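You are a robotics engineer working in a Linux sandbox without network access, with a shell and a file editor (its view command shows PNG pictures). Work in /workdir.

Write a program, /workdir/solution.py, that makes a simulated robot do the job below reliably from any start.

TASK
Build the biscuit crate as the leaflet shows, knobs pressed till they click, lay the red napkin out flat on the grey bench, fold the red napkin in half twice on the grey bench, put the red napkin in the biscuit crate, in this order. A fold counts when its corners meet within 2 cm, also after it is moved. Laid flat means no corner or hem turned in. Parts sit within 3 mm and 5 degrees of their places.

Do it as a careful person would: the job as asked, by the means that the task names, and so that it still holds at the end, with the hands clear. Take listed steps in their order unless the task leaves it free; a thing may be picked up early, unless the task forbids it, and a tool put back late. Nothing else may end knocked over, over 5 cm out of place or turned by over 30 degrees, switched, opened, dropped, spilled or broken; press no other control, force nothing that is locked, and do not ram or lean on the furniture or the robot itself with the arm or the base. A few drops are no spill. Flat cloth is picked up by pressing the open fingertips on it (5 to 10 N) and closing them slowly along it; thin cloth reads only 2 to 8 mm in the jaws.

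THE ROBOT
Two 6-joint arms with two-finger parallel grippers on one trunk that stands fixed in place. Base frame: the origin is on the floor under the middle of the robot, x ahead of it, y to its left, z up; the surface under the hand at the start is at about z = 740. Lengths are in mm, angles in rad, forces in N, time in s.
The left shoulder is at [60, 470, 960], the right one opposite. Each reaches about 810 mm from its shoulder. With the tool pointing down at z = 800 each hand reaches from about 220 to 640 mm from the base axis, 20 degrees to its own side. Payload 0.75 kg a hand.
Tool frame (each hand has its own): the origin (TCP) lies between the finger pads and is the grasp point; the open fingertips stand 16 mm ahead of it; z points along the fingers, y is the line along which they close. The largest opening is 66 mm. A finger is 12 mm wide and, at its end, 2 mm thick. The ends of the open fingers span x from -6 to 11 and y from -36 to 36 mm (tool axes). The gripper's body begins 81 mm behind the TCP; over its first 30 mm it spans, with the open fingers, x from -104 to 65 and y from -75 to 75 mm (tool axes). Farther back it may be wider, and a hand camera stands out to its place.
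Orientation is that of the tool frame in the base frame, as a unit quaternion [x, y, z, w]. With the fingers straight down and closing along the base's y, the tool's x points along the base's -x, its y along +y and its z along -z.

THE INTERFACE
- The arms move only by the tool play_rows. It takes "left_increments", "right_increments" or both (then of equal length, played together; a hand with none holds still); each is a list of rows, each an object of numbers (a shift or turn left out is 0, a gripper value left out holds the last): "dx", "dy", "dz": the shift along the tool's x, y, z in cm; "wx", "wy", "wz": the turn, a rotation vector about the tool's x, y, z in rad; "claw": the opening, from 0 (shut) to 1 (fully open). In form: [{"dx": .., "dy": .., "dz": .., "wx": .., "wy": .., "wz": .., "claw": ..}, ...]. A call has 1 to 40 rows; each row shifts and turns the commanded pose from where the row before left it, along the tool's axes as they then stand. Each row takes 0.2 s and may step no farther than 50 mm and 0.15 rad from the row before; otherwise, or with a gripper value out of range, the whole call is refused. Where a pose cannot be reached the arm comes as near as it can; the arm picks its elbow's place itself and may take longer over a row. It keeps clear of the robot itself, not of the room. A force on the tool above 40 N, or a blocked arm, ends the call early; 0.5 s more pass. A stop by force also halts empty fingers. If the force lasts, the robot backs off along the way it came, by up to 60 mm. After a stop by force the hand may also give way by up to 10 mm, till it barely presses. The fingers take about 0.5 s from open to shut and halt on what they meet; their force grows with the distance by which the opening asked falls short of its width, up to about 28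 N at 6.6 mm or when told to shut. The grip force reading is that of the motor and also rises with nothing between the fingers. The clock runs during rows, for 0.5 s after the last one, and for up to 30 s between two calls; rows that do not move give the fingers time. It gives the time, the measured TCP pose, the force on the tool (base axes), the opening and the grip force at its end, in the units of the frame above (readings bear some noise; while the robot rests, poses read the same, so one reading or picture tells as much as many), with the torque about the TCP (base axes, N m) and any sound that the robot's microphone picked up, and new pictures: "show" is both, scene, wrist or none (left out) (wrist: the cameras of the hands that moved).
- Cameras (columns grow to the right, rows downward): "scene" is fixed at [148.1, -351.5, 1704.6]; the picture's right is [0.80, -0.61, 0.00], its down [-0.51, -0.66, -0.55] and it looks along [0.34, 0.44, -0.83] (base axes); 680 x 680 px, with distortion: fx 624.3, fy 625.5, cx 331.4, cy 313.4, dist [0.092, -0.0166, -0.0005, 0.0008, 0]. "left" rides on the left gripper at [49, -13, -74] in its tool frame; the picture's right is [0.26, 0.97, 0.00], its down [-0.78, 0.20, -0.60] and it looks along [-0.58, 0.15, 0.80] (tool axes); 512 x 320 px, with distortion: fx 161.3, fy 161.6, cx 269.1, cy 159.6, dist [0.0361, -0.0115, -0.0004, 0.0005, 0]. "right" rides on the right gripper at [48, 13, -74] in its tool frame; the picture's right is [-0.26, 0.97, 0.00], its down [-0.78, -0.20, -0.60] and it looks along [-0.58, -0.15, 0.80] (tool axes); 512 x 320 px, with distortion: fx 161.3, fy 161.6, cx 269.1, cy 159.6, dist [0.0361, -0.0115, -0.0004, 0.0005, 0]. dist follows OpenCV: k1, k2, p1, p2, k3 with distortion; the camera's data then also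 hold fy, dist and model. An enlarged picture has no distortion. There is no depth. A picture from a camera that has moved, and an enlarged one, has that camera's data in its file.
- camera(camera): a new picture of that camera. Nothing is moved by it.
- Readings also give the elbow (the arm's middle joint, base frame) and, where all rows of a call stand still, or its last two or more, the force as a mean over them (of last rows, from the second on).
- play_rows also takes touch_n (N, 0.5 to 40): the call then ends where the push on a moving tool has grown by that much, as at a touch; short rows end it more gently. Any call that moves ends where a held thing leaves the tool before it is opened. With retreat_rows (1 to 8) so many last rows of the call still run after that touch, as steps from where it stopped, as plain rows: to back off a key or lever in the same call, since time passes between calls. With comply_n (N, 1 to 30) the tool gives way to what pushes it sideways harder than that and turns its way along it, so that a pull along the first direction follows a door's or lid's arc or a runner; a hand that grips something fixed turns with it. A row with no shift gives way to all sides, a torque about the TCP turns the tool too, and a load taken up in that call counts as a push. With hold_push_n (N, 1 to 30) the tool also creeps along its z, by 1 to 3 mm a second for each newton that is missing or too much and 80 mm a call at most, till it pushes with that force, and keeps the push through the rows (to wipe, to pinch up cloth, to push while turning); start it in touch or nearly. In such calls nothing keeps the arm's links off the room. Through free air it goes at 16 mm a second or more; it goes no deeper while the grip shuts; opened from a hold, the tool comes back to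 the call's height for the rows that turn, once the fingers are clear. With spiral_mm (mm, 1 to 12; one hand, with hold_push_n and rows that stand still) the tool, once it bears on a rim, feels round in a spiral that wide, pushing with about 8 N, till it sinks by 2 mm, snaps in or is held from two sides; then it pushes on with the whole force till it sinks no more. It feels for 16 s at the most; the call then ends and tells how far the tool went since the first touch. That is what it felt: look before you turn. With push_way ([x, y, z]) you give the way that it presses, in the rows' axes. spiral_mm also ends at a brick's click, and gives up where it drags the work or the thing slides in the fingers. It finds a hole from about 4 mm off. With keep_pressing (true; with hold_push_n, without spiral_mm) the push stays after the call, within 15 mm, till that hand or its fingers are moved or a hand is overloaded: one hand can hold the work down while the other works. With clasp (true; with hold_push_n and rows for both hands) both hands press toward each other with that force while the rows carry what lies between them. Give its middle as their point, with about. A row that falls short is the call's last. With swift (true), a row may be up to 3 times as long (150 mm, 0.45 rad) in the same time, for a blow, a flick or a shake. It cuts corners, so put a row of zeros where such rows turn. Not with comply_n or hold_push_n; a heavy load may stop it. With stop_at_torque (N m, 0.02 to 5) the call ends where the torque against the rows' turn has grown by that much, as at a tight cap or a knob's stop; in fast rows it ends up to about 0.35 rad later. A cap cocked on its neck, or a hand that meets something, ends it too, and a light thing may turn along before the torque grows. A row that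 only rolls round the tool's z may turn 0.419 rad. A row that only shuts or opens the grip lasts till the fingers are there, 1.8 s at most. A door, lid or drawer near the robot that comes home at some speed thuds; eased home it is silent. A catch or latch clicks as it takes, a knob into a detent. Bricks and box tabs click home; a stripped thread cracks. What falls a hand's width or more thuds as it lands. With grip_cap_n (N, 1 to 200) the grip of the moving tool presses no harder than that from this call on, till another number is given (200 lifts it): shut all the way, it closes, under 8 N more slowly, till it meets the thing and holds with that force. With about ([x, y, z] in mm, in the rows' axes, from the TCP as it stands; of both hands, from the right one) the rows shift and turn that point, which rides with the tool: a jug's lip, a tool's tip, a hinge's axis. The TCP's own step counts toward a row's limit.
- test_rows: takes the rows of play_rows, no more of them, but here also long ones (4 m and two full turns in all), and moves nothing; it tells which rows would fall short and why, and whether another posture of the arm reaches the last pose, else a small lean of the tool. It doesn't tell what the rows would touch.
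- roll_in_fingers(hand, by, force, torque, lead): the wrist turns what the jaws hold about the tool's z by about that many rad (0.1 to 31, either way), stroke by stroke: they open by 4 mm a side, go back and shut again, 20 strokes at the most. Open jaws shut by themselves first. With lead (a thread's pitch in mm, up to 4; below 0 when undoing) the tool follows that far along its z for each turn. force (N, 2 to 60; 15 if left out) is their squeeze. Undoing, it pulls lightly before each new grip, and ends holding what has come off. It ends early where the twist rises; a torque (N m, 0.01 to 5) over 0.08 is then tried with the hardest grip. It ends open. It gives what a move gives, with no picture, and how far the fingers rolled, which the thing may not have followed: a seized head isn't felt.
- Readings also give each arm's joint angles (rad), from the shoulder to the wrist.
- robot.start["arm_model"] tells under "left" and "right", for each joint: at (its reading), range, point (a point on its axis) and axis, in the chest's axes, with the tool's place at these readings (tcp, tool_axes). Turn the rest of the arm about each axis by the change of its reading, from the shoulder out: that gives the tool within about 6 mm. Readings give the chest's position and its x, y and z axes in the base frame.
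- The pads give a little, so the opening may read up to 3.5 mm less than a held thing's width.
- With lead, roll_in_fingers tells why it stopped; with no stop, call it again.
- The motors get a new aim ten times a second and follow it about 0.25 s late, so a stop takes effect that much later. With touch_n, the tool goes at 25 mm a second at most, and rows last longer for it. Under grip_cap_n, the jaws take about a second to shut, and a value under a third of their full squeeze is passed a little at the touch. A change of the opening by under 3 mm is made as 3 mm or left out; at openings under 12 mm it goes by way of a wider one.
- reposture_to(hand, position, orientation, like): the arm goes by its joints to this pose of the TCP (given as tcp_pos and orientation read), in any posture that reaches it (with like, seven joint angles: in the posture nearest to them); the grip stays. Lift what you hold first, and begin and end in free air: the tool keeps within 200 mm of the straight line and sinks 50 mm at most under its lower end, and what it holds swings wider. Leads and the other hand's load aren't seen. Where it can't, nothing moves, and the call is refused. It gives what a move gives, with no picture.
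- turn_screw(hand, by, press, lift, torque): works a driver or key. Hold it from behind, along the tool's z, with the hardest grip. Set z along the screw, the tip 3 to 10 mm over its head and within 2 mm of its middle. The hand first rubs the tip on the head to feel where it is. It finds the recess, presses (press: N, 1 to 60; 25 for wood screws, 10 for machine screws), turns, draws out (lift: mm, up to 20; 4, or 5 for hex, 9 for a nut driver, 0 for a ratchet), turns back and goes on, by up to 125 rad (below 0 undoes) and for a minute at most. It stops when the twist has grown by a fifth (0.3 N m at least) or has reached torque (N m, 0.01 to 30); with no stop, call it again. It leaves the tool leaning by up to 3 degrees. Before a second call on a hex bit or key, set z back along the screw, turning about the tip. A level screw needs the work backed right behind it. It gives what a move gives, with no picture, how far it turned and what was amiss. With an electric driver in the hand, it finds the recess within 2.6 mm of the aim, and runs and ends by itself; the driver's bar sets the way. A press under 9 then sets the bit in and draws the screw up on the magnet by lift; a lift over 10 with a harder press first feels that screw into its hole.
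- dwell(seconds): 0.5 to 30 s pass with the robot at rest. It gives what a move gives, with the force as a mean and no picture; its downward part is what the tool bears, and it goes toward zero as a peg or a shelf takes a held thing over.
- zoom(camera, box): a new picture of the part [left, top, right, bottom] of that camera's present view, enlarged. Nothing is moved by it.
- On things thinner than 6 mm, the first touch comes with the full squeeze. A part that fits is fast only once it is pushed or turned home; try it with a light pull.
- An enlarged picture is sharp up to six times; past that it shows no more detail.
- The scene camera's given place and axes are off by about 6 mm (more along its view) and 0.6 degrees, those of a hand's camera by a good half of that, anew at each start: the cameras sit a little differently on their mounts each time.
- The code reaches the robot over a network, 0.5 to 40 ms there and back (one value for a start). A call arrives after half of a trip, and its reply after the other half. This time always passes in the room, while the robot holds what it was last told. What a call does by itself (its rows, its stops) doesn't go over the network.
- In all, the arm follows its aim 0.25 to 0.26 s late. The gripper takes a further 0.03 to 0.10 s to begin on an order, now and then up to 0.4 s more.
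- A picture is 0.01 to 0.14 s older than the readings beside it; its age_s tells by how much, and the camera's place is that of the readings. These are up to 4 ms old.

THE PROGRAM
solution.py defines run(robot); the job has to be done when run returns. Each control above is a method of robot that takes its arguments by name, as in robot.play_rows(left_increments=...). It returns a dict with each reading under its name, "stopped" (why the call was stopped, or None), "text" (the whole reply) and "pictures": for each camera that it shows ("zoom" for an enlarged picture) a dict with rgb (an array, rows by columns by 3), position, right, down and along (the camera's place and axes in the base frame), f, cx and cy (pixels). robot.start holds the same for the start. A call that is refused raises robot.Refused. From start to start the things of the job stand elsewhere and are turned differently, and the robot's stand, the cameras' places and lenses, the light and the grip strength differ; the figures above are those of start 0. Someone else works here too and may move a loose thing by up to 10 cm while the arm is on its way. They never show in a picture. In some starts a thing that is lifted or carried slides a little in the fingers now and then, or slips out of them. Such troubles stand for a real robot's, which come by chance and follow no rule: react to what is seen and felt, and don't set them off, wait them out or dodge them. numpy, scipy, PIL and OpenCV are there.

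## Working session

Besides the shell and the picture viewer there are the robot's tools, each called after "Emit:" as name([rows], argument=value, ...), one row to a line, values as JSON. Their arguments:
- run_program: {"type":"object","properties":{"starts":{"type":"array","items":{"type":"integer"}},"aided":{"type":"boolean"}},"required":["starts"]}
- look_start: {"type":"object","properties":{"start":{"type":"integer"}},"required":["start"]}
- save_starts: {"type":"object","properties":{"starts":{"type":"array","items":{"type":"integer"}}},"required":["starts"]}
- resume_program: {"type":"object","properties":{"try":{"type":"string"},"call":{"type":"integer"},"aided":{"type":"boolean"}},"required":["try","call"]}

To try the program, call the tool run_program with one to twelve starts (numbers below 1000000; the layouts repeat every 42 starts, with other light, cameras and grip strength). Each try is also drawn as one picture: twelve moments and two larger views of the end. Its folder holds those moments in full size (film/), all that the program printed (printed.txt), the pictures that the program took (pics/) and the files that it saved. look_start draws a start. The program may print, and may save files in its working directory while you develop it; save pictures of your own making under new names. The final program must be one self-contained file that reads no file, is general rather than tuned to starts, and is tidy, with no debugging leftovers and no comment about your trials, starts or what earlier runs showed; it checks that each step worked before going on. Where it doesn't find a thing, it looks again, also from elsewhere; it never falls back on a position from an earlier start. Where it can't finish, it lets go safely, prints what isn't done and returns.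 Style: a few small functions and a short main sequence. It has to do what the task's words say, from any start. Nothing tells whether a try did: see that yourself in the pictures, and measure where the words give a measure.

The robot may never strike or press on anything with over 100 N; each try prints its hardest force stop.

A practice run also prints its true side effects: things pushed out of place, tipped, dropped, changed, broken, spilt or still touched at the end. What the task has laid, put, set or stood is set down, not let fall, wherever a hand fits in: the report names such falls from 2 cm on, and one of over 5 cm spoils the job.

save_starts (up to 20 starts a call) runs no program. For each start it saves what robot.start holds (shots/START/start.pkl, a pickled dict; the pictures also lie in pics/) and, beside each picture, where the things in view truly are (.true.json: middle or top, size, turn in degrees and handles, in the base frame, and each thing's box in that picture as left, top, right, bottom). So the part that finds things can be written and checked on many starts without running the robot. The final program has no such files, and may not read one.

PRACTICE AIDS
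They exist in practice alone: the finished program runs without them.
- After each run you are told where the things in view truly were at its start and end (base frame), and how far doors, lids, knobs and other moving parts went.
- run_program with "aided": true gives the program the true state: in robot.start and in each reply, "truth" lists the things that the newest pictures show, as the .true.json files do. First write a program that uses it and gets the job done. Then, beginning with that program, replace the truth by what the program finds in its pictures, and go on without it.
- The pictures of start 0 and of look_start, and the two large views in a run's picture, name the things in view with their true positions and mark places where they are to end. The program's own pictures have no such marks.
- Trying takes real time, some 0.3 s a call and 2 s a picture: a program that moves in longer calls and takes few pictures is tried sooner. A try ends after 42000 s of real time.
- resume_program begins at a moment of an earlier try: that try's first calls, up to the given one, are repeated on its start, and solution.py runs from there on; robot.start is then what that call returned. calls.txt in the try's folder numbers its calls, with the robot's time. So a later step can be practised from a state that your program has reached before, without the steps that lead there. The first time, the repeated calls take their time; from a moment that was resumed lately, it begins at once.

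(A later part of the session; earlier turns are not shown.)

```bash
cd /workdir && cat lib/l_napkin.py lib/m_hold.py lib/n_flat.py
```

```text
# ---------------------------------------------------------------- seeing the napkin

SIDE, CHECK, STRIPE = 327.0, 38.5, 12.0  # the napkin's side, and the pitch and width of its pale stripes
DOT = 1.5                                # mm to a pixel of the map
MAP = np.stack(np.meshgrid(np.arange(190, 730, DOT), np.arange(-700, 380, DOT), [BENCH + 1]), -1)[:, :, 0]


def weave(u, v):
    """The dye at a point, measured from the napkin's white corner: 0 is white or off the napkin, 1 is red."""
    inside = (np.minimum(u, v) > 0) & (np.maximum(u, v) < SIDE)
    return np.float32(inside * (0.5 * (u % CHECK > STRIPE) + 0.5 * (v % CHECK > STRIPE)))


def disc(radius):
    return cv2.getStructuringElement(cv2.MORPH_ELLIPSE, (2 * int(radius / DOT) + 1,) * 2)


def sample(chart, points):
    """The values of a map at a sheet of points."""
    return cv2.remap(np.float32(chart), np.float32((points[..., :2] - MAP[0, 0, :2]) / DOT), None, cv2.INTER_LINEAR)


def patch(T, half):
    """A square sheet of points round the origin of T, one for each pixel."""
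    span = np.arange(-int(half / DOT), int(half / DOT) + 1) * DOT
    return apply(T, np.stack(np.meshgrid(span, span, [0]), -1)[:, :, 0])


def unlike(dye, free, pattern, weights):
    """For each place of a pattern on a map, how much they differ where the view is free, and how much of the view is free."""
    over = lambda chart, kernel: cv2.filter2D(np.float32(chart), -1, np.float32(kernel), borderType=cv2.BORDER_CONSTANT)
    seen = np.maximum(over(free, weights), 1e-3)
    squares = over(free * dye ** 2, weights) - 2 * over(free * dye, weights * pattern) + over(free, weights * pattern ** 2)
    return np.sqrt(np.maximum(squares, 0) / seen), seen / weights.sum()


class Look:
    """The bench as it would look from straight above: its dye, where the view is free, and where the napkin is."""

    def __init__(self, cell, picture, eye):
        at = np.float32(picture.project(MAP, eye) - 0.5)
        flat = lambda image: cv2.remap(np.float32(image), at, None, cv2.INTER_LINEAR)
        hidden = (paint(cell.things, lambda p: picture.project(p, eye), eye, tuple(picture.size)) >= 0) | (picture.likeness("robot") > 0.5)
        self.free = flat(~ndimage.binary_dilation(ndimage.binary_opening(hidden, iterations=2), iterations=3)) > 0.99
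        self.dye = flat(picture.likeness("pink") + picture.likeness("red")) * self.free / 2
        cloth = (self.dye > 0.25) & (cv2.dilate(np.uint8(self.dye > 0.75), disc(14)) > 0)
        labels = ndimage.label(cv2.morphologyEx(np.uint8(cloth), cv2.MORPH_CLOSE, disc(9)))[0]
        self.mask = ndimage.binary_fill_holes(labels == 1 + np.argmax(np.bincount(labels.ravel(), minlength=2)[1:]))
        self.points = MAP[self.mask]
        self.area = len(self.points) * DOT ** 2
        self.picture, self.eye = picture, eye

    def outline(self):
        pixels = max(cv2.findContours(np.uint8(self.mask), cv2.RETR_EXTERNAL, cv2.CHAIN_APPROX_NONE)[0], key=len)[:, 0]
        return ndimage.gaussian_filter1d(MAP[pixels[:, 1], pixels[:, 0]], 2, axis=0, mode="wrap")

    def corners(self):
        """The napkin's own corners that lie open on the bench, the clearest first: how unlike the pattern each is,
        its pose (x and y along its hems), and its number in the round of four."""
        window = ndimage.find_objects(cv2.dilate(np.uint8(self.mask), disc(45)))[0]
        trials = []
        for number, angle in itertools.product(range(4), range(0, 360, 4)):
            local = patch(frame(R=turn(Z, -angle)), 58)
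            depth = local[..., :2].min(-1)
            weights = (depth > -13) * ramp(np.linalg.norm(local, axis=-1), 58, 30)
            uv = (local - [SIDE / 2, SIDE / 2, 0]) @ turn(Z, 90 * number).T + SIDE / 2
            pattern = cv2.GaussianBlur(weave(uv[..., 0], uv[..., 1]), (0, 0), 1.2)
            differs, seen = unlike(self.dye[window], self.free[window], pattern, weights)
            trials.append(np.where(seen > 0.85, differs, 1))
        least, which = np.min(trials, axis=0), np.argmin(trials, axis=0)
        best = (least < 0.2) & (least == ndimage.minimum_filter(least, int(60 / DOT)))
        found = [(float(d), frame(p, turn(Z, 4 * (k % 90))), k // 90) for d, p, k in zip(least[best], MAP[window][best], which[best])]
        return sorted(found, key=lambda corner: corner[0])

    def squares(self):
        """The middles of the whole red squares."""
        _, _, stats, middles = cv2.connectedComponentsWithStats(np.uint8(self.mask & (self.dye > 0.75)), connectivity=4)
        share = stats[:, 4] * (DOT / (CHECK - STRIPE)) ** 2
        return MAP[0, 0, :2] + DOT * middles[(share > 0.55) & (share < 1.45)]

    def edge(self, point, inward):
        """Where the napkin begins along a line through a point; None if it does not begin near there."""
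        steps = np.arange(-36, 37.0)
        line_up = apply(frame(point, turn(Z, inward)), np.stack(np.meshgrid(steps, np.arange(-13, 14), [0]), -1)[:, :, 0])
        cloth = (2 * (sample(self.dye, line_up).mean(0) > 0.2) - 1) * (sample(self.free, line_up).mean(0) > 0.5)
        at = np.argmin(np.cumsum(cloth))
        if 8 <= at < len(steps) - 9 and cloth[at - 8:at].mean() < -0.5 < 0.5 < cloth[at + 1:at + 9].mean():
            return point + (steps[at] + 0.5) * level(inward)

    def box(self):
        """The four corners of the napkin as it lies: near right, far right, far left, near left."""
        points = np.c_[cv2.boxPoints(cv2.minAreaRect(np.float32(self.points[:, :2]))), [BENCH + 1] * 4]
        points = points[[np.argmax(points @ level(wrap(heading(points[1] - points[0]), 90) + a)) for a in (-135, -45, 45, 135)]]
        corners = points.copy()
        for i, side in itertools.product(range(4), (-1, 1)):
            along, across = (unit(points[(i + k) % 4] - points[i]) for k in (side, -side))
            found = self.edge(points[i] + 30 * along + 8 * across, heading(across))
            corners[i] += 0 if found is None else (found - points[i]) @ across * across
        return corners


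def grid_of(places):
    """Numbers the middles of red squares by row and column, from 0. Also gives the grid's two steps."""
    steps = (places[:, None] - places).reshape(-1, 2) @ [1, 1j]
    axes = turn(Z, np.degrees(np.angle((steps[np.abs(np.abs(steps) - CHECK) < 5] ** 4).sum())) / 4)[:2, :2]
    checks = places @ axes / CHECK
    numbers = np.round(checks - np.angle(np.exp(2j * np.pi * checks).sum(0)) / (2 * np.pi))
    return numbers - numbers.min(0), CHECK * axes.T


def lies_flat(look):
    """Whether all the napkin's squares are to be seen, in their rows, and no corner or hem is missing round them."""
    places = look.squares()
    log('   squares', len(places), 'area', look.area / SIDE ** 2)
    if len(places) != 64:
        return False
    numbers, steps = grid_of(places)
    bends = places - numbers @ steps
    uv = np.stack(np.meshgrid(*[np.arange(-9, SIDE + 9, DOT)] * 2, indexing="ij"), -1)
    pattern, seen = weave(uv[..., 0], uv[..., 1]), []
    for flips in itertools.product((0, 1), repeat=2):
        checks = (uv - (CHECK + STRIPE) / 2) / CHECK
        checks = np.where(flips, 7 - checks, checks)
        weights = np.exp(-2.5 * np.linalg.norm(checks[..., None, :] - numbers, axis=-1))
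        seen.append(sample(look.dye, checks @ steps + weights @ bends / weights.sum(-1, keepdims=True)))
    dye = min(seen, key=lambda chart: np.abs(chart - pattern).mean())
    missing = cv2.distanceTransform(np.uint8((dye < 0.15) & (cv2.blur(pattern, (3, 3)) > 0.2)), cv2.DIST_L2, 5).max() * DOT
    log('   flat: ripple', float(np.ptp(bends, axis=0).max()), 'missing', float(missing), numbers.max(0))
    return numbers.max() == 7 and np.ptp(bends, axis=0).max() < 20 and missing < 6.5


def look_with(cell, arm, middle, half):
    """A look at a square of the bench with a hand's camera, or with the scene camera."""
    picture, eye = cell.views([np.r_[middle[:2], BENCH] + block([-half, half], [-half, half], [0])], [arm] if arm else [], not arm)[0]
    look = Look(cell, picture, eye.T)
    draw_look(look, middle, half)
    return look


def look_down(cell, arms=None, middle=(460, -100), half=360):
    """Takes the hands out of the way and looks at the napkin with the scene camera."""
    park(*(cell.arms if arms is None else arms))
    return look_with(cell, None, np.array(middle, float), half)


# ---------------------------------------------------------------- holding the napkin
# A stance is a tool pose as six numbers that can be blended: the place of the fingertips,
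# the hand's lean (a level rotation vector) and its turn about the upright (degrees).

TIPS = frame([3.75, 0, TIP])             # the middle of the fingers' ends, in the tool's frame
HOVER = BENCH + 115
SHUT = [0, 40]
P = dict(tilt=1.3, force=3, sink=0)
LEANS = np.arange(-0.72, 0.73, 0.08)
DEPTH = 30.0                             # how much of the napkin's edge a hand takes


def side_of(arm):
    return 1 if arm.side == "left" else -1


def across(inward):
    """The way from the right hand to the left one, where they hold one edge with the cloth toward a heading."""
    return level(inward + 90) * np.sign(level(inward + 90) @ [-0.3, 1, 0])


def tipped(toward, angle):
    """The lean that takes the hand's body toward a level direction."""
    return angle * np.cross(Z, toward)[:2]


def posed(stance):
    return frame(stance[:3], rotation([*stance[3:5], 0]) @ pointing_down(stance[5])) @ inv(TIPS)


def within_roll(arm, point, yaw, limit=180):
    """The turn about the upright as the wrist has to reach it, with the hand at a point."""
    waist = heading(point - arm.shoulder)
    return waist + np.clip(wrap(yaw - waist), -limit, limit)


def stance_of(arm):
    axes, point = arm.goal[:3, :3], (arm.goal @ TIPS)[:3, 3]
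    lean = unit(np.cross(-Z, axes[:, 2])) * np.arccos(np.clip(-axes[2, 2], -1, 1))
    return np.r_[point, lean[:2], within_roll(arm, point, heading(-rotation(-lean) @ axes[:, 0]))]


def moved(arm, by):
    return stance_of(arm) + np.r_[by, 0, 0, 0]


def eased(arm, stance):
    """The stance with the hand leaning back toward its shoulder as far as the arm needs."""
    def effort(tilt):
        q = arm.posture(posed(stance + tilt * back))
        return np.inf if q is None else strain(q) + 3 * tilt ** 2
    back = np.r_[0, 0, 0, np.cross(level(heading(stance[:3] - arm.shoulder)), Z)]
    return stance + min(np.arange(0, 1.4, 0.06), key=effort) * back


def holding(arm, point, inward, lean=(0, 0)):
    """A stance with the fingertips at a point and the inner finger toward a heading."""
    return eased(arm, np.r_[point, lean, within_roll(arm, np.array(point), inward - 90 * arm.inner, 160)])


def glide(routes, step=14.0, rest=1, width=None, **options):
    """Takes one or both hands through their stances, in step with each other."""
    paths = {arm: [stance_of(arm)] for arm in routes}
    for stops in zip(*routes.values()):
        changes = [np.abs(stop - path[-1]) for stop, path in zip(stops, paths.values())]
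        count = 1 + int(max(max(np.linalg.norm(d[:3]) / step, np.hypot(*d[3:5]) / 0.08, d[5] / 6) for d in changes))
        for stop, path in zip(stops, paths.values()):
            path += list(np.linspace(path[-1], stop, count + 1)[1:])
    return play({arm: [posed(s) for s in path[1:] + path[-1:] * rest] for arm, path in paths.items()}, width, **options)


def bear(arms, force):
    """Has the fingertips, which rest on something, press on it with this force."""
    aims = {}
    for arm in arms:
        start, arm.goal = arm.aim, shifted(arm.goal, (arm.pose[2, 3] - arm.goal[2, 3]) * Z)
        arm.aims([arm.goal], False)
        step = gap(start, arm.leaning(-force * Z))
        aims[arm] = [nudged(start, k * step) for k in (0, 0.25, 0.5, 0.75, 1, 1)]
    send({arm: [arm.goal] for arm in arms}, aims)


def touch_down(stances, width, force):
    glide({arm: [stance + [0, 0, 12, 0, 0, 0]] for arm, stance in stances.items()}, width=width)
    for arm in stances:
        arm.settle()
    glide({arm: [stance - [0, 0, 5, 0, 0, 0]] for arm, stance in stances.items()}, step=3)
    bear(stances, force)


def lift_off(arms, height, width=None):
    for arm in arms:
        arm.trim = np.zeros(6)
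    play({arm: [shifted(arm.goal, k ** 1.6 * height * Z) for k in np.linspace(0.2, 1, 6)] for arm in arms}, width)


def footing(cell, arm, spot, inward, opening, inners=(1, -1), leans=LEANS):
    """The easiest way to set both fingertips on the bench round a spot, in line with a heading:
    its cost, the stance, and which finger is ahead."""
    hand, room_over, ways = hand_points(opening), cell.room_over, [(np.inf, None, 0)]
    for inner, lean in itertools.product(inners, leans):
        stance = np.r_[spot[:2], BENCH + 2 + 5 * abs(lean), lean * level(inward)[:2], within_roll(arm, spot, inward - 90 * inner)]
        cost = 4 * lean ** 2 + column(arm, posed(stance), HOVER)[0]
        if cost < ways[-1][0] and room_over(apply(posed(stance), hand[hand[:, 2] < -5])) > 8:
            ways.append((cost, stance, inner))
    return ways[-1]


def shut_along(ways, opening):
    """Shuts the fingers of each hand while the hand goes along a heading, so that the finger ahead stays where it is."""
    shut = np.array([0.25, 0.5, 0.75, 1, 1, 1, 1])
    paths = {arm: [shifted(arm.goal, k * (opening / 2 * level(way) - P['sink'] * Z)) for k in shut] for arm, way in ways.items()}
    if not play(paths, np.where(opening * (1 - shut) < 14, SHUT[0], opening * (1 - shut)), False, grip_cap_n=SHUT[1]):
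        play({arm: [arm.goal] * 2 for arm in ways}, SHUT[0], False)


def scoop(cell, hems, depth=DEPTH, layers=1, inners=None, splay=None):
    """Takes the napkin by a place on its edge for each hand (given with the heading into the cloth): one finger pins it,
    the other slides in from the bench and pushes the edge up against the first. Unless all hands hold, all let go."""
    def plan(arm, point, inners):
        inward = hems[arm][1]
        leans = LEANS if splay is None else [-splay * across(inward) @ level(inward + 90) * side_of(arm)]
        cost, stance, arm.inner = footing(cell, arm, point + (depth / 2 - 7) * level(inward), inward, depth + 16, inners, leans)
        log('  plan', arm.side, cost, stance, arm.inner)
        if stance is None:
            raise Failed(f"the napkin is out of the {arm.side} arm's reach")
        return stance + np.r_[0, 0, 0, tipped(-level(inward), P['tilt'] * (layers - 1) / (depth + 16)), 0]

    stances = {arm: plan(arm, hems[arm][0], [inners[arm]] if inners else (1, -1)) for arm in hems}
    for arm, stance in stances.items():
        swing_over(arm, posed(stance + np.r_[0, 0, 0, 0, 0, 0]), HOVER)
    glide({arm: [stance + [0, 0, 55, 0, 0, 0]] for arm, stance in stances.items()}, 20, 2, OPENING)
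    edges = {arm: look_with(cell, arm, hem[0], 60).edge(*hem) for arm, hem in hems.items()}
    log('  edges', *hems.values(), *edges.values())
    if all(edge is not None for edge in edges.values()):
        touch_down({arm: plan(arm, edge, [arm.inner]) for arm, edge in edges.items()}, depth + 16, P['force'])
        peek(hems, 'press')
        shut_along({arm: inward for arm, (_, inward) in hems.items()}, depth + 16)
        w = [arm.width for arm in hems]
        lift_off(hems, 16, SHUT[0])
        log('  SCOOPED', depth, w, [arm.width for arm in hems]); peek(hems, 'up')
        if all(arm.width > 1 for arm in hems):
            return True
        let_go(*hems)
    back_off(hems)
    return False


def has_cloth(arms):
    return all(arm.width > 0.5 for arm in arms)


def back_off(arms):
    glide({arm: [eased(arm, moved(arm, max(HOVER - 15 - stance_of(arm)[2], 0) * Z))] for arm in arms}, 20, 0)


def let_go(*arms, height=9):
    """Lowers what the hands hold to the bench, and opens them away from the cloth."""
    glide({arm: [moved(arm, (BENCH + height - stance_of(arm)[2]) * Z)] for arm in arms}, 8)
    outward = {arm: -arm.inner * level(stance_of(arm)[5] + 90) for arm in arms}
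    glide({arm: [eased(arm, moved(arm, 12 * outward[arm]))] for arm in arms}, 4, 2, 40)
    glide({arm: [eased(arm, moved(arm, 30 * outward[arm] + 15 * Z))] for arm in arms}, 8, 0)
    back_off(arms)


def slide(cell, arm, spot, by):
    """Sets the shut fingertips on a spot of the napkin and draws it over the bench."""
    _, stance, arm.inner = footing(cell, arm, spot, heading(spot - arm.shoulder) + 90, 0)
    swing_over(arm, posed(stance), HOVER)
    touch_down({arm: stance + [0, 0, 2, 0, 0, 0]}, 0, 1.5)
    glide({arm: [moved(arm, by)]}, 4)
    lift_off([arm], HOVER - BENCH - 15)


# ---------------------------------------------------------------- laying the napkin flat

BRINK, NEAR_HEM = 252.0, 278.0             # the bench begins before the one; the napkin is laid behind the other
INSET = 26.0                             # a corner is held this far along its hem
SPAN = SIDE - INSET - DEPTH - 6          # how far apart the hands are when they hold two corners of one hem


def by_corner(T, along=INSET):
    """The places on a corner's two hems where it can be taken, each with the heading into the cloth."""
    return [(apply(T, along * hem), heading(T[:3, :3] @ inward)) for hem, inward in ((X, Y), (Y, X))]


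def hardship(cell, arm, hem):
    return footing(cell, arm, hem[0] + (DEPTH / 2 - 7) * level(hem[1]), hem[1], DEPTH + 16)[0] + 10 * (hem[0][0] - 16 * level(hem[1])[0] < BRINK)


def take_best(cell, offers):
    """Of offers (cost, arm, place on the napkin's edge), takes the one that is easiest. Gives the arm, or None."""
    rated = [(cost + hardship(cell, arm, hem) + cell.chance.uniform(0, 0.7), arm, hem) for cost, arm, hem in offers]
    cost, arm, hem = min(rated, key=lambda offer: offer[0], default=(np.inf, None, None))
    log('take best', cost, arm and arm.side, hem)
    return arm if cost < 9 and scoop(cell, {arm: hem}, DEPTH + cell.chance.uniform(0, 8)) else None


def edge_offers(look, arms):
    """Places all round the napkin's outline, the outermost the cheapest."""
    outline, middle = look.outline(), look.points.mean(0)
    far = np.linalg.norm(outline - middle, axis=1)
    picks = np.flatnonzero(far == ndimage.maximum_filter1d(far, 25, mode="wrap"))
    inward = lambda p: heading(look.points[np.linalg.norm(look.points - p, axis=1) < 45].mean(0) - p)
    return [(5 - 3 * far[i] / far.max(), arm, (outline[i], inward(outline[i]))) for i in np.union1d(picks, np.arange(0, len(far), 60)) for arm in arms]


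def corner_offers(corners, arms):
    return [(40 * max(differs - 0.13, 0), arm, hem) for differs, T, _ in corners for hem in by_corner(T) for arm in arms]


def hang(arm):
    """Lifts the napkin till it hangs free from one hand."""
    now = stance_of(arm)
    inward = now[5] + 90 * arm.inner
    glide({arm: [holding(arm, [min(now[0], 590), now[1], z], inward) for z in (BENCH + 200, BENCH + 445)]}, 22)


def trail(arm, start, end):
    """Lowers the hanging napkin at one place and draws it out toward another, so that its lowest corner lies open behind."""
    start, end = np.r_[start, BENCH], np.r_[end, BENCH]
    inward, now = heading(start - end), stance_of(arm)
    over = holding(arm, start + 445 * Z, inward)
    glide({arm: [holding(arm, [now[0], max(now[1], min(start[1], -190)), now[2]], now[5] + 90 * arm.inner), over]}, 22, 4)
    glide({arm: [holding(arm, start + k * (end - start) + up * Z, inward) for k, up in ((0, 400), (0.13, 360), (1, 120))]})


def straight_run(look, T, hem):
    """How far a corner's hem runs straight along the napkin's outline."""
    outline = apply(inv(T), look.outline())
    along = outline[np.abs(outline @ (X + Y - hem)) < 7] @ hem
    along = np.sort(np.r_[20, along[along > 20], np.inf])
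    return along[np.argmax(np.diff(along) > 14)]


def both_at(hands, x, up, inward, half=SPAN / 2, toe=0):
    """Stances for two hands side by side, the cloth leaving them toward a heading."""
    return {arm: holding(arm, [x, side_of(arm) * half, BENCH + up], inward - side_of(arm) * toe * np.cos(np.radians(inward))) for arm in hands}


def carry(stops, **options):
    return glide({arm: [stop[arm] for stop in stops] for arm in stops[0]}, **options)


def lift_both(cell):
    glide({arm: [eased(arm, moved(arm, max(BENCH + 110 - stance_of(arm)[2], 0) * Z))] for arm in cell.arms}, rest=0)


def lay_out(cell, toe):
    """Hangs the napkin from the two corners that the hands hold, and brushes it down onto the bench toward the robot."""
    at = lambda *stops: [both_at(cell.arms, x, up, 0, toe=toe) for x, up in stops]
    lift_both(cell)
    carry(at((480, 330), (640, 320)), step=24, rest=4)
    nap(cell.robot, 'hang2')
    carry(at((635, 285), (555, 255), (465, 205), (375, 115), (325, 50), (NEAR_HEM + DEPTH, 14)), step=12)
    let_go(*cell.arms)


def next_corner(cell, holder):
    """With one corner in a hand, gets a neighbouring one into the other. The opposite corner trails behind; held beside that one,
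    the napkin hangs with one of its other corners lowest, and laid down, it shows that corner."""
    other, side = next(arm for arm in cell.arms if arm is not holder), side_of(holder)
    park(other)
    hang(holder)
    trail(holder, (345, -115 * side), (560, 200 * side))
    nap(cell.robot, 'kite')
    for _ in range(3):
        look = look_down(cell, [other])
        tails = [T for _, T, _ in look.corners() if np.linalg.norm(T[:3, 3] - stance_of(holder)[:3]) > 340]
        runs = [(min(straight_run(look, T, hem) - 22, 110), T, k) for T in tails[:1] for k, hem in enumerate((X, Y))]
        log('runs', [r[0] for r in runs])
        offers = [((110 - run) / 20, other, by_corner(T, max(run, 55))[k]) for run, T, k in runs if run > 35]
        if not has_cloth([holder]) or not offers:
            return False
        if take_best(cell, offers):
            break
    else:
        return False
    at = lambda *stops: [both_at(cell.arms, x, up, 180, 148, 50) for x, up in stops]
    lift_both(cell)
    carry(at((400, 290), (290, 275)), step=20, rest=3)
    carry(at((290, 225), (420, 130), (560, 30)))
    nap(cell.robot, 'tri')
    let_go(other)
    for _ in range(3):
        near = [corner for corner in look_down(cell, [other]).corners() if corner[1][0, 3] < 400]
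        near = sorted(near, key=lambda corner: corner[1][0, 3])[:1]
        if not has_cloth([holder]) or not near:
            return False
        if take_best(cell, corner_offers(near, [other])):
            return True
    return False


def take_hem(cell, corners):
    """Takes two corners that lie open at the ends of one hem, one with each hand."""
    offers = []
    for (_, left, _), (_, right, _) in itertools.permutations(corners, 2):
        across = left[:3, 3] - right[:3, 3]
        if 270 < np.linalg.norm(across) < SIDE + 15 and across[1] > 0.65 * np.linalg.norm(across):
            hems = [max(by_corner(T), key=lambda hem: (hem[0] - T[:3, 3]) @ way) for T, way in ((left, -across), (right, across))]
            if all(abs(level(inward) @ unit(across)) < 0.45 for _, inward in hems) and level(hems[0][1]) @ level(hems[1][1]) > 0:
                offers.append((sum(map(hardship, [cell] * 2, cell.arms, hems)) - level(hems[0][1])[0] + cell.chance.uniform(0, 1), hems))
    cost, hems = min(offers, key=lambda offer: offer[0], default=(np.inf, None))
    log('take hem', cost, hems)
    return None if cost > 12 else scoop(cell, dict(zip(cell.arms, hems)))


def lay_flat(cell):
    """Works on the napkin, however it lies, till it is flat."""
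    for _ in range(14):
        look = look_down(cell)
        nap(cell.robot, 'round')
        if lies_flat(look):
            return look
        corners = look.corners()
        log('CORNERS', [(round(d, 2), T[:2, 3].round(), round(heading(T[:, 0])), n) for d, T, n in corners])
        taken = take_hem(cell, corners) if look.area > 0.56 * SIDE ** 2 else None
        if taken is None:
            holder = take_best(cell, corner_offers(corners, cell.arms) + edge_offers(look, cell.arms))
            if holder and next_corner(cell, holder):
                lay_out(cell, 45)
            elif holder:
                let_go(holder)
        elif taken:
            lay_out(cell, 0)
    raise Failed("the napkin is not laid flat")
```

```bash
cd /workdir && cat lib/dev.py exp/r3.py exp/s2.py exp/zz.py exp/s3.py exp/s5.py exp/s7.py exp/prelude.py exp/e9.py exp/g1.py
```

```text
import time, pickle, os
np.set_printoptions(precision=1, suppress=True, linewidth=200)
LOG = open('log.txt', 'w')
CLOCK = [0.0, 0]
def log(*a):
    print('%4.0f #%d' % tuple(CLOCK), *['%.2f' % x if isinstance(x, float) else x for x in a], file=LOG); LOG.flush()
class Spy:
    def __init__(s, robot): s.r = robot; s.start = robot.start; s.Refused = robot.Refused
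    def __getattr__(s, n):
        f = getattr(s.r, n)
        def g(**k):
            CLOCK[1] += 1
            r = f(**k)
            if 'clock' in r: CLOCK[0] = r['clock']
            if r.get('stopped'): log('   STOP', n, r['stopped'][:150])
            for l in r.get('text', '').split('\n'):
                if 'sound' in l or 'hear' in l: log('   SOUND', l[:150])
            return r
        return g
def rep(a, tag=''):
    g = gap(a.goal, a.pose)
    log(tag, a.side[0], 'p', a.pose[:3, 3], 'err', g[:3], np.degrees(g[3:]), 'F', a.force, 'w', a.width)
def truths(robot, cam='scene'):
    return robot.camera(camera=cam).get('truth', [])
def truth(robot, name, cam='scene'):
    return [t for t in truths(robot, cam) if t['name'] == name]
def true_frame(t,z=740,dyaw=90):
    return frame([*t['centre'][:2],z],turn(Z,t['yaw']+dyaw))
def deg(g): return np.r_[g[:3], np.degrees(g[3:])]
def draw(name, views, things, others=()):
    ims=[]
    for pic, eye in views:
        im = pic.rgb.copy()
        for t in things:
            pts,px,n,free=visible_edges(t,list(things)+[o for o in others if o not in things],pic,eye.T,False)
            for p,f in zip(px,free):
                x,y=p.astype(int); im[y:y+2,x:x+2]=(0,255,255) if f else (0,0,255)
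        k=400/im.shape[0]
        ims.append(cv2.resize(im,None,fx=k,fy=k,interpolation=cv2.INTER_AREA if k<1 else cv2.INTER_CUBIC))
    cv2.imwrite('v%04d_%s.jpg' % (CLOCK[1], name), np.hstack(ims)[..., ::-1])
def checkpoint(cell, name):
    import copy
    r = cell.robot
    for o in (cell, cell.scene, *cell.arms, *[a.camera for a in cell.arms]): o.robot = None
    shapes = {id(globals()[n]): n for n in ('BASE', 'RAIL', 'RED', 'CREAM', 'GREEN', 'KNOB', 'RACK')}
    state = dict(call=CLOCK[1], scene_eye=cell.scene_eye, things=[(t.T, shapes[id(t.shape)], cell.built.get(t)) for t in cell.things],
                 arms=[{k: v for k, v in a.__dict__.items() if k not in ('camera', 'robot', 'holding')} for a in cell.arms], start=r.start)
    for o in (cell, cell.scene, *cell.arms, *[a.camera for a in cell.arms]): o.robot = r
    pickle.dump(state, open(name + '.pkl', 'wb')); log('CHECKPOINT', name)
def restore(robot, path, call=None):
    state = pickle.load(open(path, 'rb')); now = robot.start
    robot.start = state['start']; CLOCK[1] = call or state['call']
    cell = Cell(robot); cell.scene_eye = state['scene_eye']
    for a, d in zip(cell.arms, state['arms']): a.__dict__.update(d)
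    if call:
        now = robot.dwell(seconds=0.5)
        for a in cell.arms:
            a.read(now); a.goal, a.q, a.aim, a.at, a.trim = a.pose, a.joints, a.told(a.joints), a.joints, np.zeros(6)
    for T, n, place in state['things']:
        t = Guess(T, globals()[n]); cell.things.append(t)
        if place is not None: cell.built[t] = place
        if n == 'BASE': cell.base = t
        if n == 'RACK': cell.rack = t
    return cell
def draw_look(look, middle, half, name='look', marks=()):
    h = half * 1.15; n = 330 if half > 120 else 200
    xs = middle[0] + np.linspace(h, -h, n); ys = middle[1] + np.linspace(h, -h, n)
    P = np.stack(np.broadcast_arrays(xs[:, None], ys[None, :], 741.), -1)
    im = cv2.remap(look.picture.rgb, (look.picture.project(P, look.eye) - 0.5).astype(np.float32), None, cv2.INTER_LINEAR)
    px = lambda p: (int((middle[1] + h - p[1]) * (n - 1) / (2 * h)), int((middle[0] + h - p[0]) * (n - 1) / (2 * h)))
    for T in marks:
        if np.ndim(T) == 1: cv2.circle(im, px(T), 3, (0, 0, 255), 1)
        else:
            for d in (X, Y): cv2.line(im, px(T[:3, 3]), px(apply(T, 30 * d)), (0, 0, 255), 1)
    cv2.imwrite(('v%04d_%s.jpg' if half > 120 or PEEK[0] else 'h%04d_%s.jpg') % (CLOCK[1], name), im[..., ::-1])
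    p = look.picture
    if not marks: pickle.dump(dict(rgb=p.rgb, f=p.f, centre=p.centre, eye=look.eye, white=p.white, middle=middle, half=half), open('v%04d_%s.pkl' % (CLOCK[1], name), 'wb'))
def snap(arm, at, tag, half=55):
    pic = arm.camera.shoot(arm.camera.box_round(np.asarray(at) + block([-half, half], [-half, half], [0, 25]), arm.eye(arm.joints), 0))
    cv2.imwrite('p%04d_%s.jpg' % (CLOCK[1], tag), pic.rgb[..., ::-1])
def gaps(robot, tag):
    t = nap(robot, tag)
    if t:
        C = np.array(t['own_corners'])
        log('      gaps', [round(float(np.linalg.norm(C[i] - C[j]))) for i, j in ((0, 1), (0, 2), (0, 3), (1, 2), (1, 3), (2, 3))])
def nap(robot, tag='', box=None):
    r = robot.camera(camera='scene')
    if tag in ('hang2', 'end') or tag[:1] == '!': cv2.imwrite('v%04d_s_%s.jpg' % (CLOCK[1], tag), np.asarray(r['pictures']['scene']['rgb'])[..., ::-1])
    for t in r.get('truth', []):
        if 'napkin' in t['name']:
            log('   NAP', tag, np.array(t['own_corners']).astype(int).tolist(), t['lies_open'], t['top_z']); return t
PEEK = [False]
def peek(arms, tag, half=40):
    if PEEK[0]:
        for a in arms: snap(a, stance_of(a)[:3] - 8 * Z, tag + a.side[0], half); rep(a, '    ' + tag)
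def next_params():
    import json
    todo = json.load(open('/workdir/tmp/params.json')); json.dump(todo[1:], open('/workdir/tmp/params.json', 'w'))
    P.update(todo[0]); log('PARAMS', todo[0])


def run(robot):
    robot = Spy(robot)
    cell = restore(robot, '/workdir/runs/039_start3/flat.pkl'); L, R = cell.arms
    cell.room_over = relief(cell.things)
    SHUT[:] = 2.6, 200
    look = look_down(cell, None, (440, 0), 260); gaps(robot, 'flat')
    C = look.box(); way = unit(C[3] - C[0]); inward = heading(way) - 90
    if not scoop(cell, {L: (C[3] - INSET * way, inward), R: (C[0] + INSET * way, inward)}, DEPTH, 1, {L: 1, R: 1}): return
    gaps(robot, 'scooped')
    end = (C[1] + C[2]) / 2
    at = lambda *stops: [bar(cell, end - back * level(inward), inward, 135, up) for back, up in stops]
    carry(at((260, 70), (165, 135), (95, 110), (55, 60), (40, 30)), step=12, rest=2); gaps(robot, 'over'); log(L.width, R.width)
    PEEK[0] = True; peek(cell.arms, 'over')
    play({a: [a.goal] * 3 for a in cell.arms}, 60); gaps(robot, 'open')
    peek(cell.arms, 'open'); PEEK[0] = False
    back_off(cell.arms); look = look_down(cell, None, (440, 0), 260); gaps(robot, 'end')
    zoomed(cell, look.points.mean(0), 'fold1')


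def turn_strip(cell, look, yaws=(90, 90)):
    C = look.box(); log(C.ravel())
    start = frame(C.mean(0), turn(Z, heading(C[1] + C[2] - C[0] - C[3])))
    goal = frame([446, 15, BENCH + 1], turn(Z, -90))
    spots = {cell.left: np.array([0, 110, 0]), cell.right: np.array([-30, -120, 0])}
    routes = {arm: [] for arm in spots}
    for k in np.linspace(0, 1, 10):
        T = nudged(start, k * gap(start, goal))
        for (arm, spot), yaw in zip(spots.items(), yaws):
            routes[arm].append(eased(arm, np.r_[apply(T, spot * (1 + 0.02 * k))[:2], BENCH + 3, tipped(side_of(arm) * Y, 0.28), yaw + heading(T[:, 0])]))
    for arm, route in routes.items():
        log(arm.side, route[0], route[-1])
        swing_over(arm, posed(route[0]), HOVER)
    touch_down({arm: route[0] for arm, route in routes.items()}, 0, 1.5)
    z = {arm: stance_of(arm)[2] - route[0][2] for arm, route in routes.items()}; log(z.values())
    for part in (slice(1, 5), slice(5, 10)):
        glide({arm: [s + [0, 0, z[arm], 0, 0, 0] for s in route[part]] for arm, route in routes.items()}, 8)
        [rep(a) for a in routes]; gaps(cell.robot, '!drawn')
    lift_off(cell.arms, 60)
    back_off(cell.arms)


def run(robot):
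    robot = Spy(robot)
    cell = restore(robot, '/workdir/runs/039_start3/flat.pkl', 455); L, R = cell.arms
    cell.room_over = relief(cell.things)
    look = look_with(cell, None, np.array([440., 0]), 260); gaps(robot, 'strip')
    turn_strip(cell, look, (90, 45))
    look = look_down(cell, None, (440, 0), 260); gaps(robot, 'shifted'); zoomed(cell, look.points.mean(0), 'shifted')
    checkpoint(cell, 'strip')
    PEEK[0] = True
    fold_two(cell, look)
    look = look_down(cell, None, (480, -50), 200); gaps(robot, 'fold2'); zoomed(cell, look.points.mean(0), 'fold2', 120)
    checkpoint(cell, 'fold2')


def zoomed(cell, at, tag, half=200):
    pic = cell.scene.shoot(cell.scene.box_round(np.asarray(at) + block([-half, half], [-half, half], [0]), cell.scene_eye, 0))
    cv2.imwrite('p%04d_%s.jpg' % (CLOCK[1], tag), pic.rgb[..., ::-1])


def bar(cell, middle, inward, half, up, splay=0):
    """Stances for both hands on the two sides of a point, the cloth leaving them toward a heading."""
    outward = {arm: side_of(arm) * across(inward) for arm in cell.arms}
    return {arm: holding(arm, np.r_[middle[:2], BENCH + up] + half * way, inward, tipped(way, splay)) for arm, way in outward.items()}


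def take_end(cell, left, right, inset, layers, inners, splay=None):
    way = unit(left - right)
    hems = {cell.left: (left - inset * way, heading(way) - 90), cell.right: (right + inset * way, heading(way) - 90)}
    return scoop(cell, hems, P['depth'], layers, inners, splay)


def release(cell):
    gaps(cell.robot, 'over'); [rep(a, '  over') for a in cell.arms]; peek(cell.arms, 'over')
    play({a: [a.goal] * 3 for a in cell.arms}, 60); gaps(cell.robot, 'open'); peek(cell.arms, 'open')
    back_off(cell.arms)


def fold_two(cell, look):
    L, R = cell.arms
    C = look.box(); log('corners', C.ravel())
    SHUT[:] = P['w'], 200
    if not take_end(cell, C[3], C[0], 28, 2, {L: -1, R: 1}, 0.33): return False
    gaps(cell.robot, 'scooped')
    half, inward = np.linalg.norm(C[3] - C[0]) / 2 - 29, heading(C[1] - C[0])
    end = C[1] + (half + 29) * across(inward)
    carry([bar(cell, end - back * level(inward), inward, half, up, 0.33) for back, up in arc(P['depth'], P['last'])], step=12, rest=2)
    release(cell)
    return True


def arc(depth, last):
    radius = SIDE / 2 - depth - 5
    return [(SIDE / 2 + radius * np.cos(a), radius * np.sin(a)) for a in np.radians([35, 65, 92, 122, 148])] + [last]


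def side_shot(arm, at, tag, half=32):
    pic = arm.camera.shoot(arm.camera.box_round(np.asarray(at) + block([-half, half], [-half, half], [0, 15]), arm.eye(arm.joints), 0))
    cv2.imwrite('p%04d_%s.jpg' % (CLOCK[1], tag), pic.rgb[..., ::-1])




def run(robot):
    robot = Spy(robot)
    cell = restore(robot, '/workdir/runs/059_start3/strip.pkl'); L, R = cell.arms
    cell.room_over = relief(cell.things); next_params()
    look = look_with(cell, None, np.array([440., 0]), 260)
    PEEK[0] = True
    fold_two(cell, look)
    look = look_down(cell, None, (480, -50), 200); gaps(robot, 'fold2'); zoomed(cell, look.points.mean(0), 'fold2', 120)
    checkpoint(cell, 'fold2')


def run(robot):
    robot = Spy(robot)
    cell = restore(robot, '/workdir/runs/067_start3/fold2.pkl'); L, R = cell.arms
    cell.room_over = relief(cell.things); next_params()
    look = look_with(cell, None, np.array([500., 0]), 200)
    C = look.box(); log(C.ravel()); inward = heading(C[3] - C[1])
    SHUT[:] = P['w'], 200
    depth, opening = P['depth'], 66
    cost, stance, R.inner = footing(cell, R, C[1] + (depth - opening / 2) * level(inward), inward, opening, [1])
    stance = stance + np.r_[0, 0, 0, tipped(-level(inward), P['tilt'] / opening), 0]; log(cost, stance)
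    swing_over(R, posed(stance), HOVER)
    touch_down({R: stance}, opening, P['force'])
    PEEK[0] = True; peek([R], 'press', 50)
    shut_along({R: inward}, opening); lift_off([R], 30, SHUT[0]); peek([R], 'up', 50); gaps(robot, 'scooped')
    now = stance_of(R)[:3]
    glide({R: [holding(R, now + along * level(inward) + up * Z, inward) for along, up in ((25, 60), (110, 180), (120, 290))]}, 12); gaps(robot, 'hang'); rep(R)
    crate = cell.base.T @ frame(FLOOR * Z, turn(Z, 135)); inward = heading(crate[:, 0])
    at = lambda *stops: {R: [holding(R, apply(crate, [along, 0, up]), inward) for along, up in stops]}
    glide(at((70, 320)), 14, 3); gaps(robot, 'over')
    glide(at((95, 205), (95, 178), (55, 140), (0, 90), (-45, 50), (depth - 115, 26)), 8, 2); gaps(robot, 'laid'); rep(R)
    R.grip(60); gaps(robot, 'open')
    glide({R: [moved(R, 150 * Z)]}); 
    R.swing(aimed(R, crate[:3, 3], 300, 170, 70)); gaps(robot, 'in'); snap(R, crate[:3, 3], 'end', 150); log(crate[:3, 3])


def scoop2(cell, arm, edge, inward, first, last, force, width, lead=6):
    cost, stance, arm.inner = footing(cell, arm, edge + 26 * level(inward), inward, 66, [1])
    tilt = lambda d: np.r_[0, 0, 0, tipped(-level(inward), d / 66), 0]
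    swing_over(arm, posed(stance), HOVER) if np.linalg.norm(stance_of(arm)[:3] - stance[:3]) > 150 else None
    touch_down({arm: stance + tilt(first)}, 66, force)
    now = stance_of(arm) - tilt(first)
    openings = [62, 57, 52, 48, 44, 38, 30, 22, 14, width, width, width]
    along = [2, 4, lead, lead + 3, lead + 6, lead + 10, lead + 14, lead + 18, lead + 24, lead + 24, 24, 24]
    tilts = [first, first, (2 * first + last) / 3, (first + 2 * last) / 3] + [last] * 8
    path = [posed(now + tilt(d) + np.r_[a * level(inward), 0, 0, 0]) for a, d in zip(along, tilts)]
    arm.play(path, openings, False)
    rep(arm, 'shut')
    lift_off([arm], 25, width)


def run(robot):
    robot = Spy(robot)
    next_params()
    cell = restore(robot, P['from']); L, R = cell.arms
    cell.room_over = relief(cell.things)
    for first, last in P['tilts']:
        C = np.array(nap(robot)['own_corners'])
        inward = P['inward']
        edge = C[P['corner']] + P['inset'] * level(inward + 90)
        scoop2(cell, R, edge, inward, first, last, P['force'], P['w'])
        log('TRIAL', first, last, R.width, np.array(nap(robot)['own_corners'])[:, 2] - BENCH); snap(R, stance_of(R)[:3] - 10 * Z, 'up', 45)
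        glide({R: [moved(R, -8 * Z - 8 * level(inward))]}); R.grip(66); glide({R: [moved(R, 40 * Z)]})


def true_corners(robot, look, tag='', least=0.7):
    t = nap(robot, tag)
    C = np.array(t['own_corners']) if t else np.zeros((0, 3))
    out = []
    for s, T in look.corners():
        d = np.linalg.norm(C - T[:3, 3], axis=1) if len(C) else [0]
        if s > least: log('    corner %.2f' % s, T[:2, 3], heading(T[:, 0]), 'true', int(np.argmin(d)), min(d))
        if min(d) < 22 and s > least: out.append((s, T, int(np.argmin(d))))
    return out


def take_corner(cell, arm, corner, opening=36, inset=26, spin=0, side=0, force=6):
    spot = corner @ frame([inset, side, 0], turn(Z, spin))
    pose = hover(cell, arm, spot, opening)
    return pinch(arm, pose, opening, force)


def push_base(cell, arm, to):
    T = cell.base.T
    p = apply(T, [0, 145, 0]); p[2] = BENCH + 3
    yaw = 90
    R = pointing_down(yaw, 32 if arm is cell.left else -32, -90)
    best = min((tips_at(p, R @ turn(Z, f)) for f in (0, 180)), key=lambda P: column(arm, P, 850)[0])
    swing_over(arm, best, 850)
    arm.move(best, width=66, step=10, rest=1)
    goal = shifted(best, np.r_[to, p[2]] - p)
    arm.move(goal, step=10, rest=1); arm.move(shifted(goal, 20 * Y)); arm.rise(870)


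def prelude(robot):
    cell = Cell(robot); L, R = cell.arms
    park(R); park(L)
    parts = survey(cell)
    calibrate(cell, L, cell.base); park(L); calibrate(cell, R, cell.base)
    target = np.array([440, -230, BENCH])
    eye_on(R, target)
    look = look_at(cell, [R], target)
    A = true_corners(robot, look, 'start')[0][1]
    for opening, inset in ((36, 26), (50, 40), (60, 50)):
        if take_corner(cell, R, A, opening, inset): break
        R.rise(850)
    carry({R: [tip_of(R) + 200 * Z, [560, -480, 1160], [620, -480, 1130], [620, -200, 765]]}); nap(robot, 'aside')
    let_go(R); carry({R: [[450, -380, 950]]}); nap(robot, 'aside')
    watch_from(cell, 150)
    hold = frame([-PITCH, -PITCH, 45], pointing_down(0))
    for _ in range(6):
        before = cell.base.T
        left = np.array([385, -385, BENCH]) - before[:3, 3]
        if np.linalg.norm(left) < 25: break
        step = left * min(1, 170 / np.linalg.norm(left))
        if before[0, 3] > 410: step = np.array([left[0], -40, 0])
        goal = frame(before[:3, 3] + step, turn(Z, -6))
        swing_over(R, before @ hold, 860)
        R.move(before @ hold, width=46, step=10, rest=1); R.grip(0, 4)
        R.play([T @ hold for T in line(R.goal @ inv(hold), goal, step=7)]); R.relax(); R.grip(46); R.rise(860)
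        cell.place_crate(frame((R.pose @ inv(hold))[:3, 3] * [1, 1, 0] + BENCH * Z, turn(Z, 0)))
        if cell.base.T[1, 3] < -150: park(L); watch_from(cell, -170)
        find_crate(cell); log('base', cell.base.T[:2, 3], heading(cell.base.T[:, 0]))
    return cell


def run(robot):
    robot = Spy(robot)
    cell = Cell(robot); L, R = cell.arms
    park(R); park(L)
    parts = survey(cell)
    calibrate(cell, L, cell.base); park(L); calibrate(cell, R, cell.base)
    try:
        watch_from(cell, -110)
        move_crate(cell, L, CRATE_AT)
        build_walls(cell, parts)
        checkpoint(cell, 'walls')
        fit_knobs(cell)
    except Failed as e:
        log('FAILED', e); print('FAILED', e); return
    park(L)
    checkpoint(cell, 'knobs')


def run(robot):
    robot = Spy(robot)
    cell = restore(robot, '/workdir/runs/020_start3/swapped.pkl'); L, R = cell.arms
    cell.room_over = relief(cell.things)
    lay_flat(cell); gaps(robot, 'flat')
    checkpoint(cell, 'flat')
```

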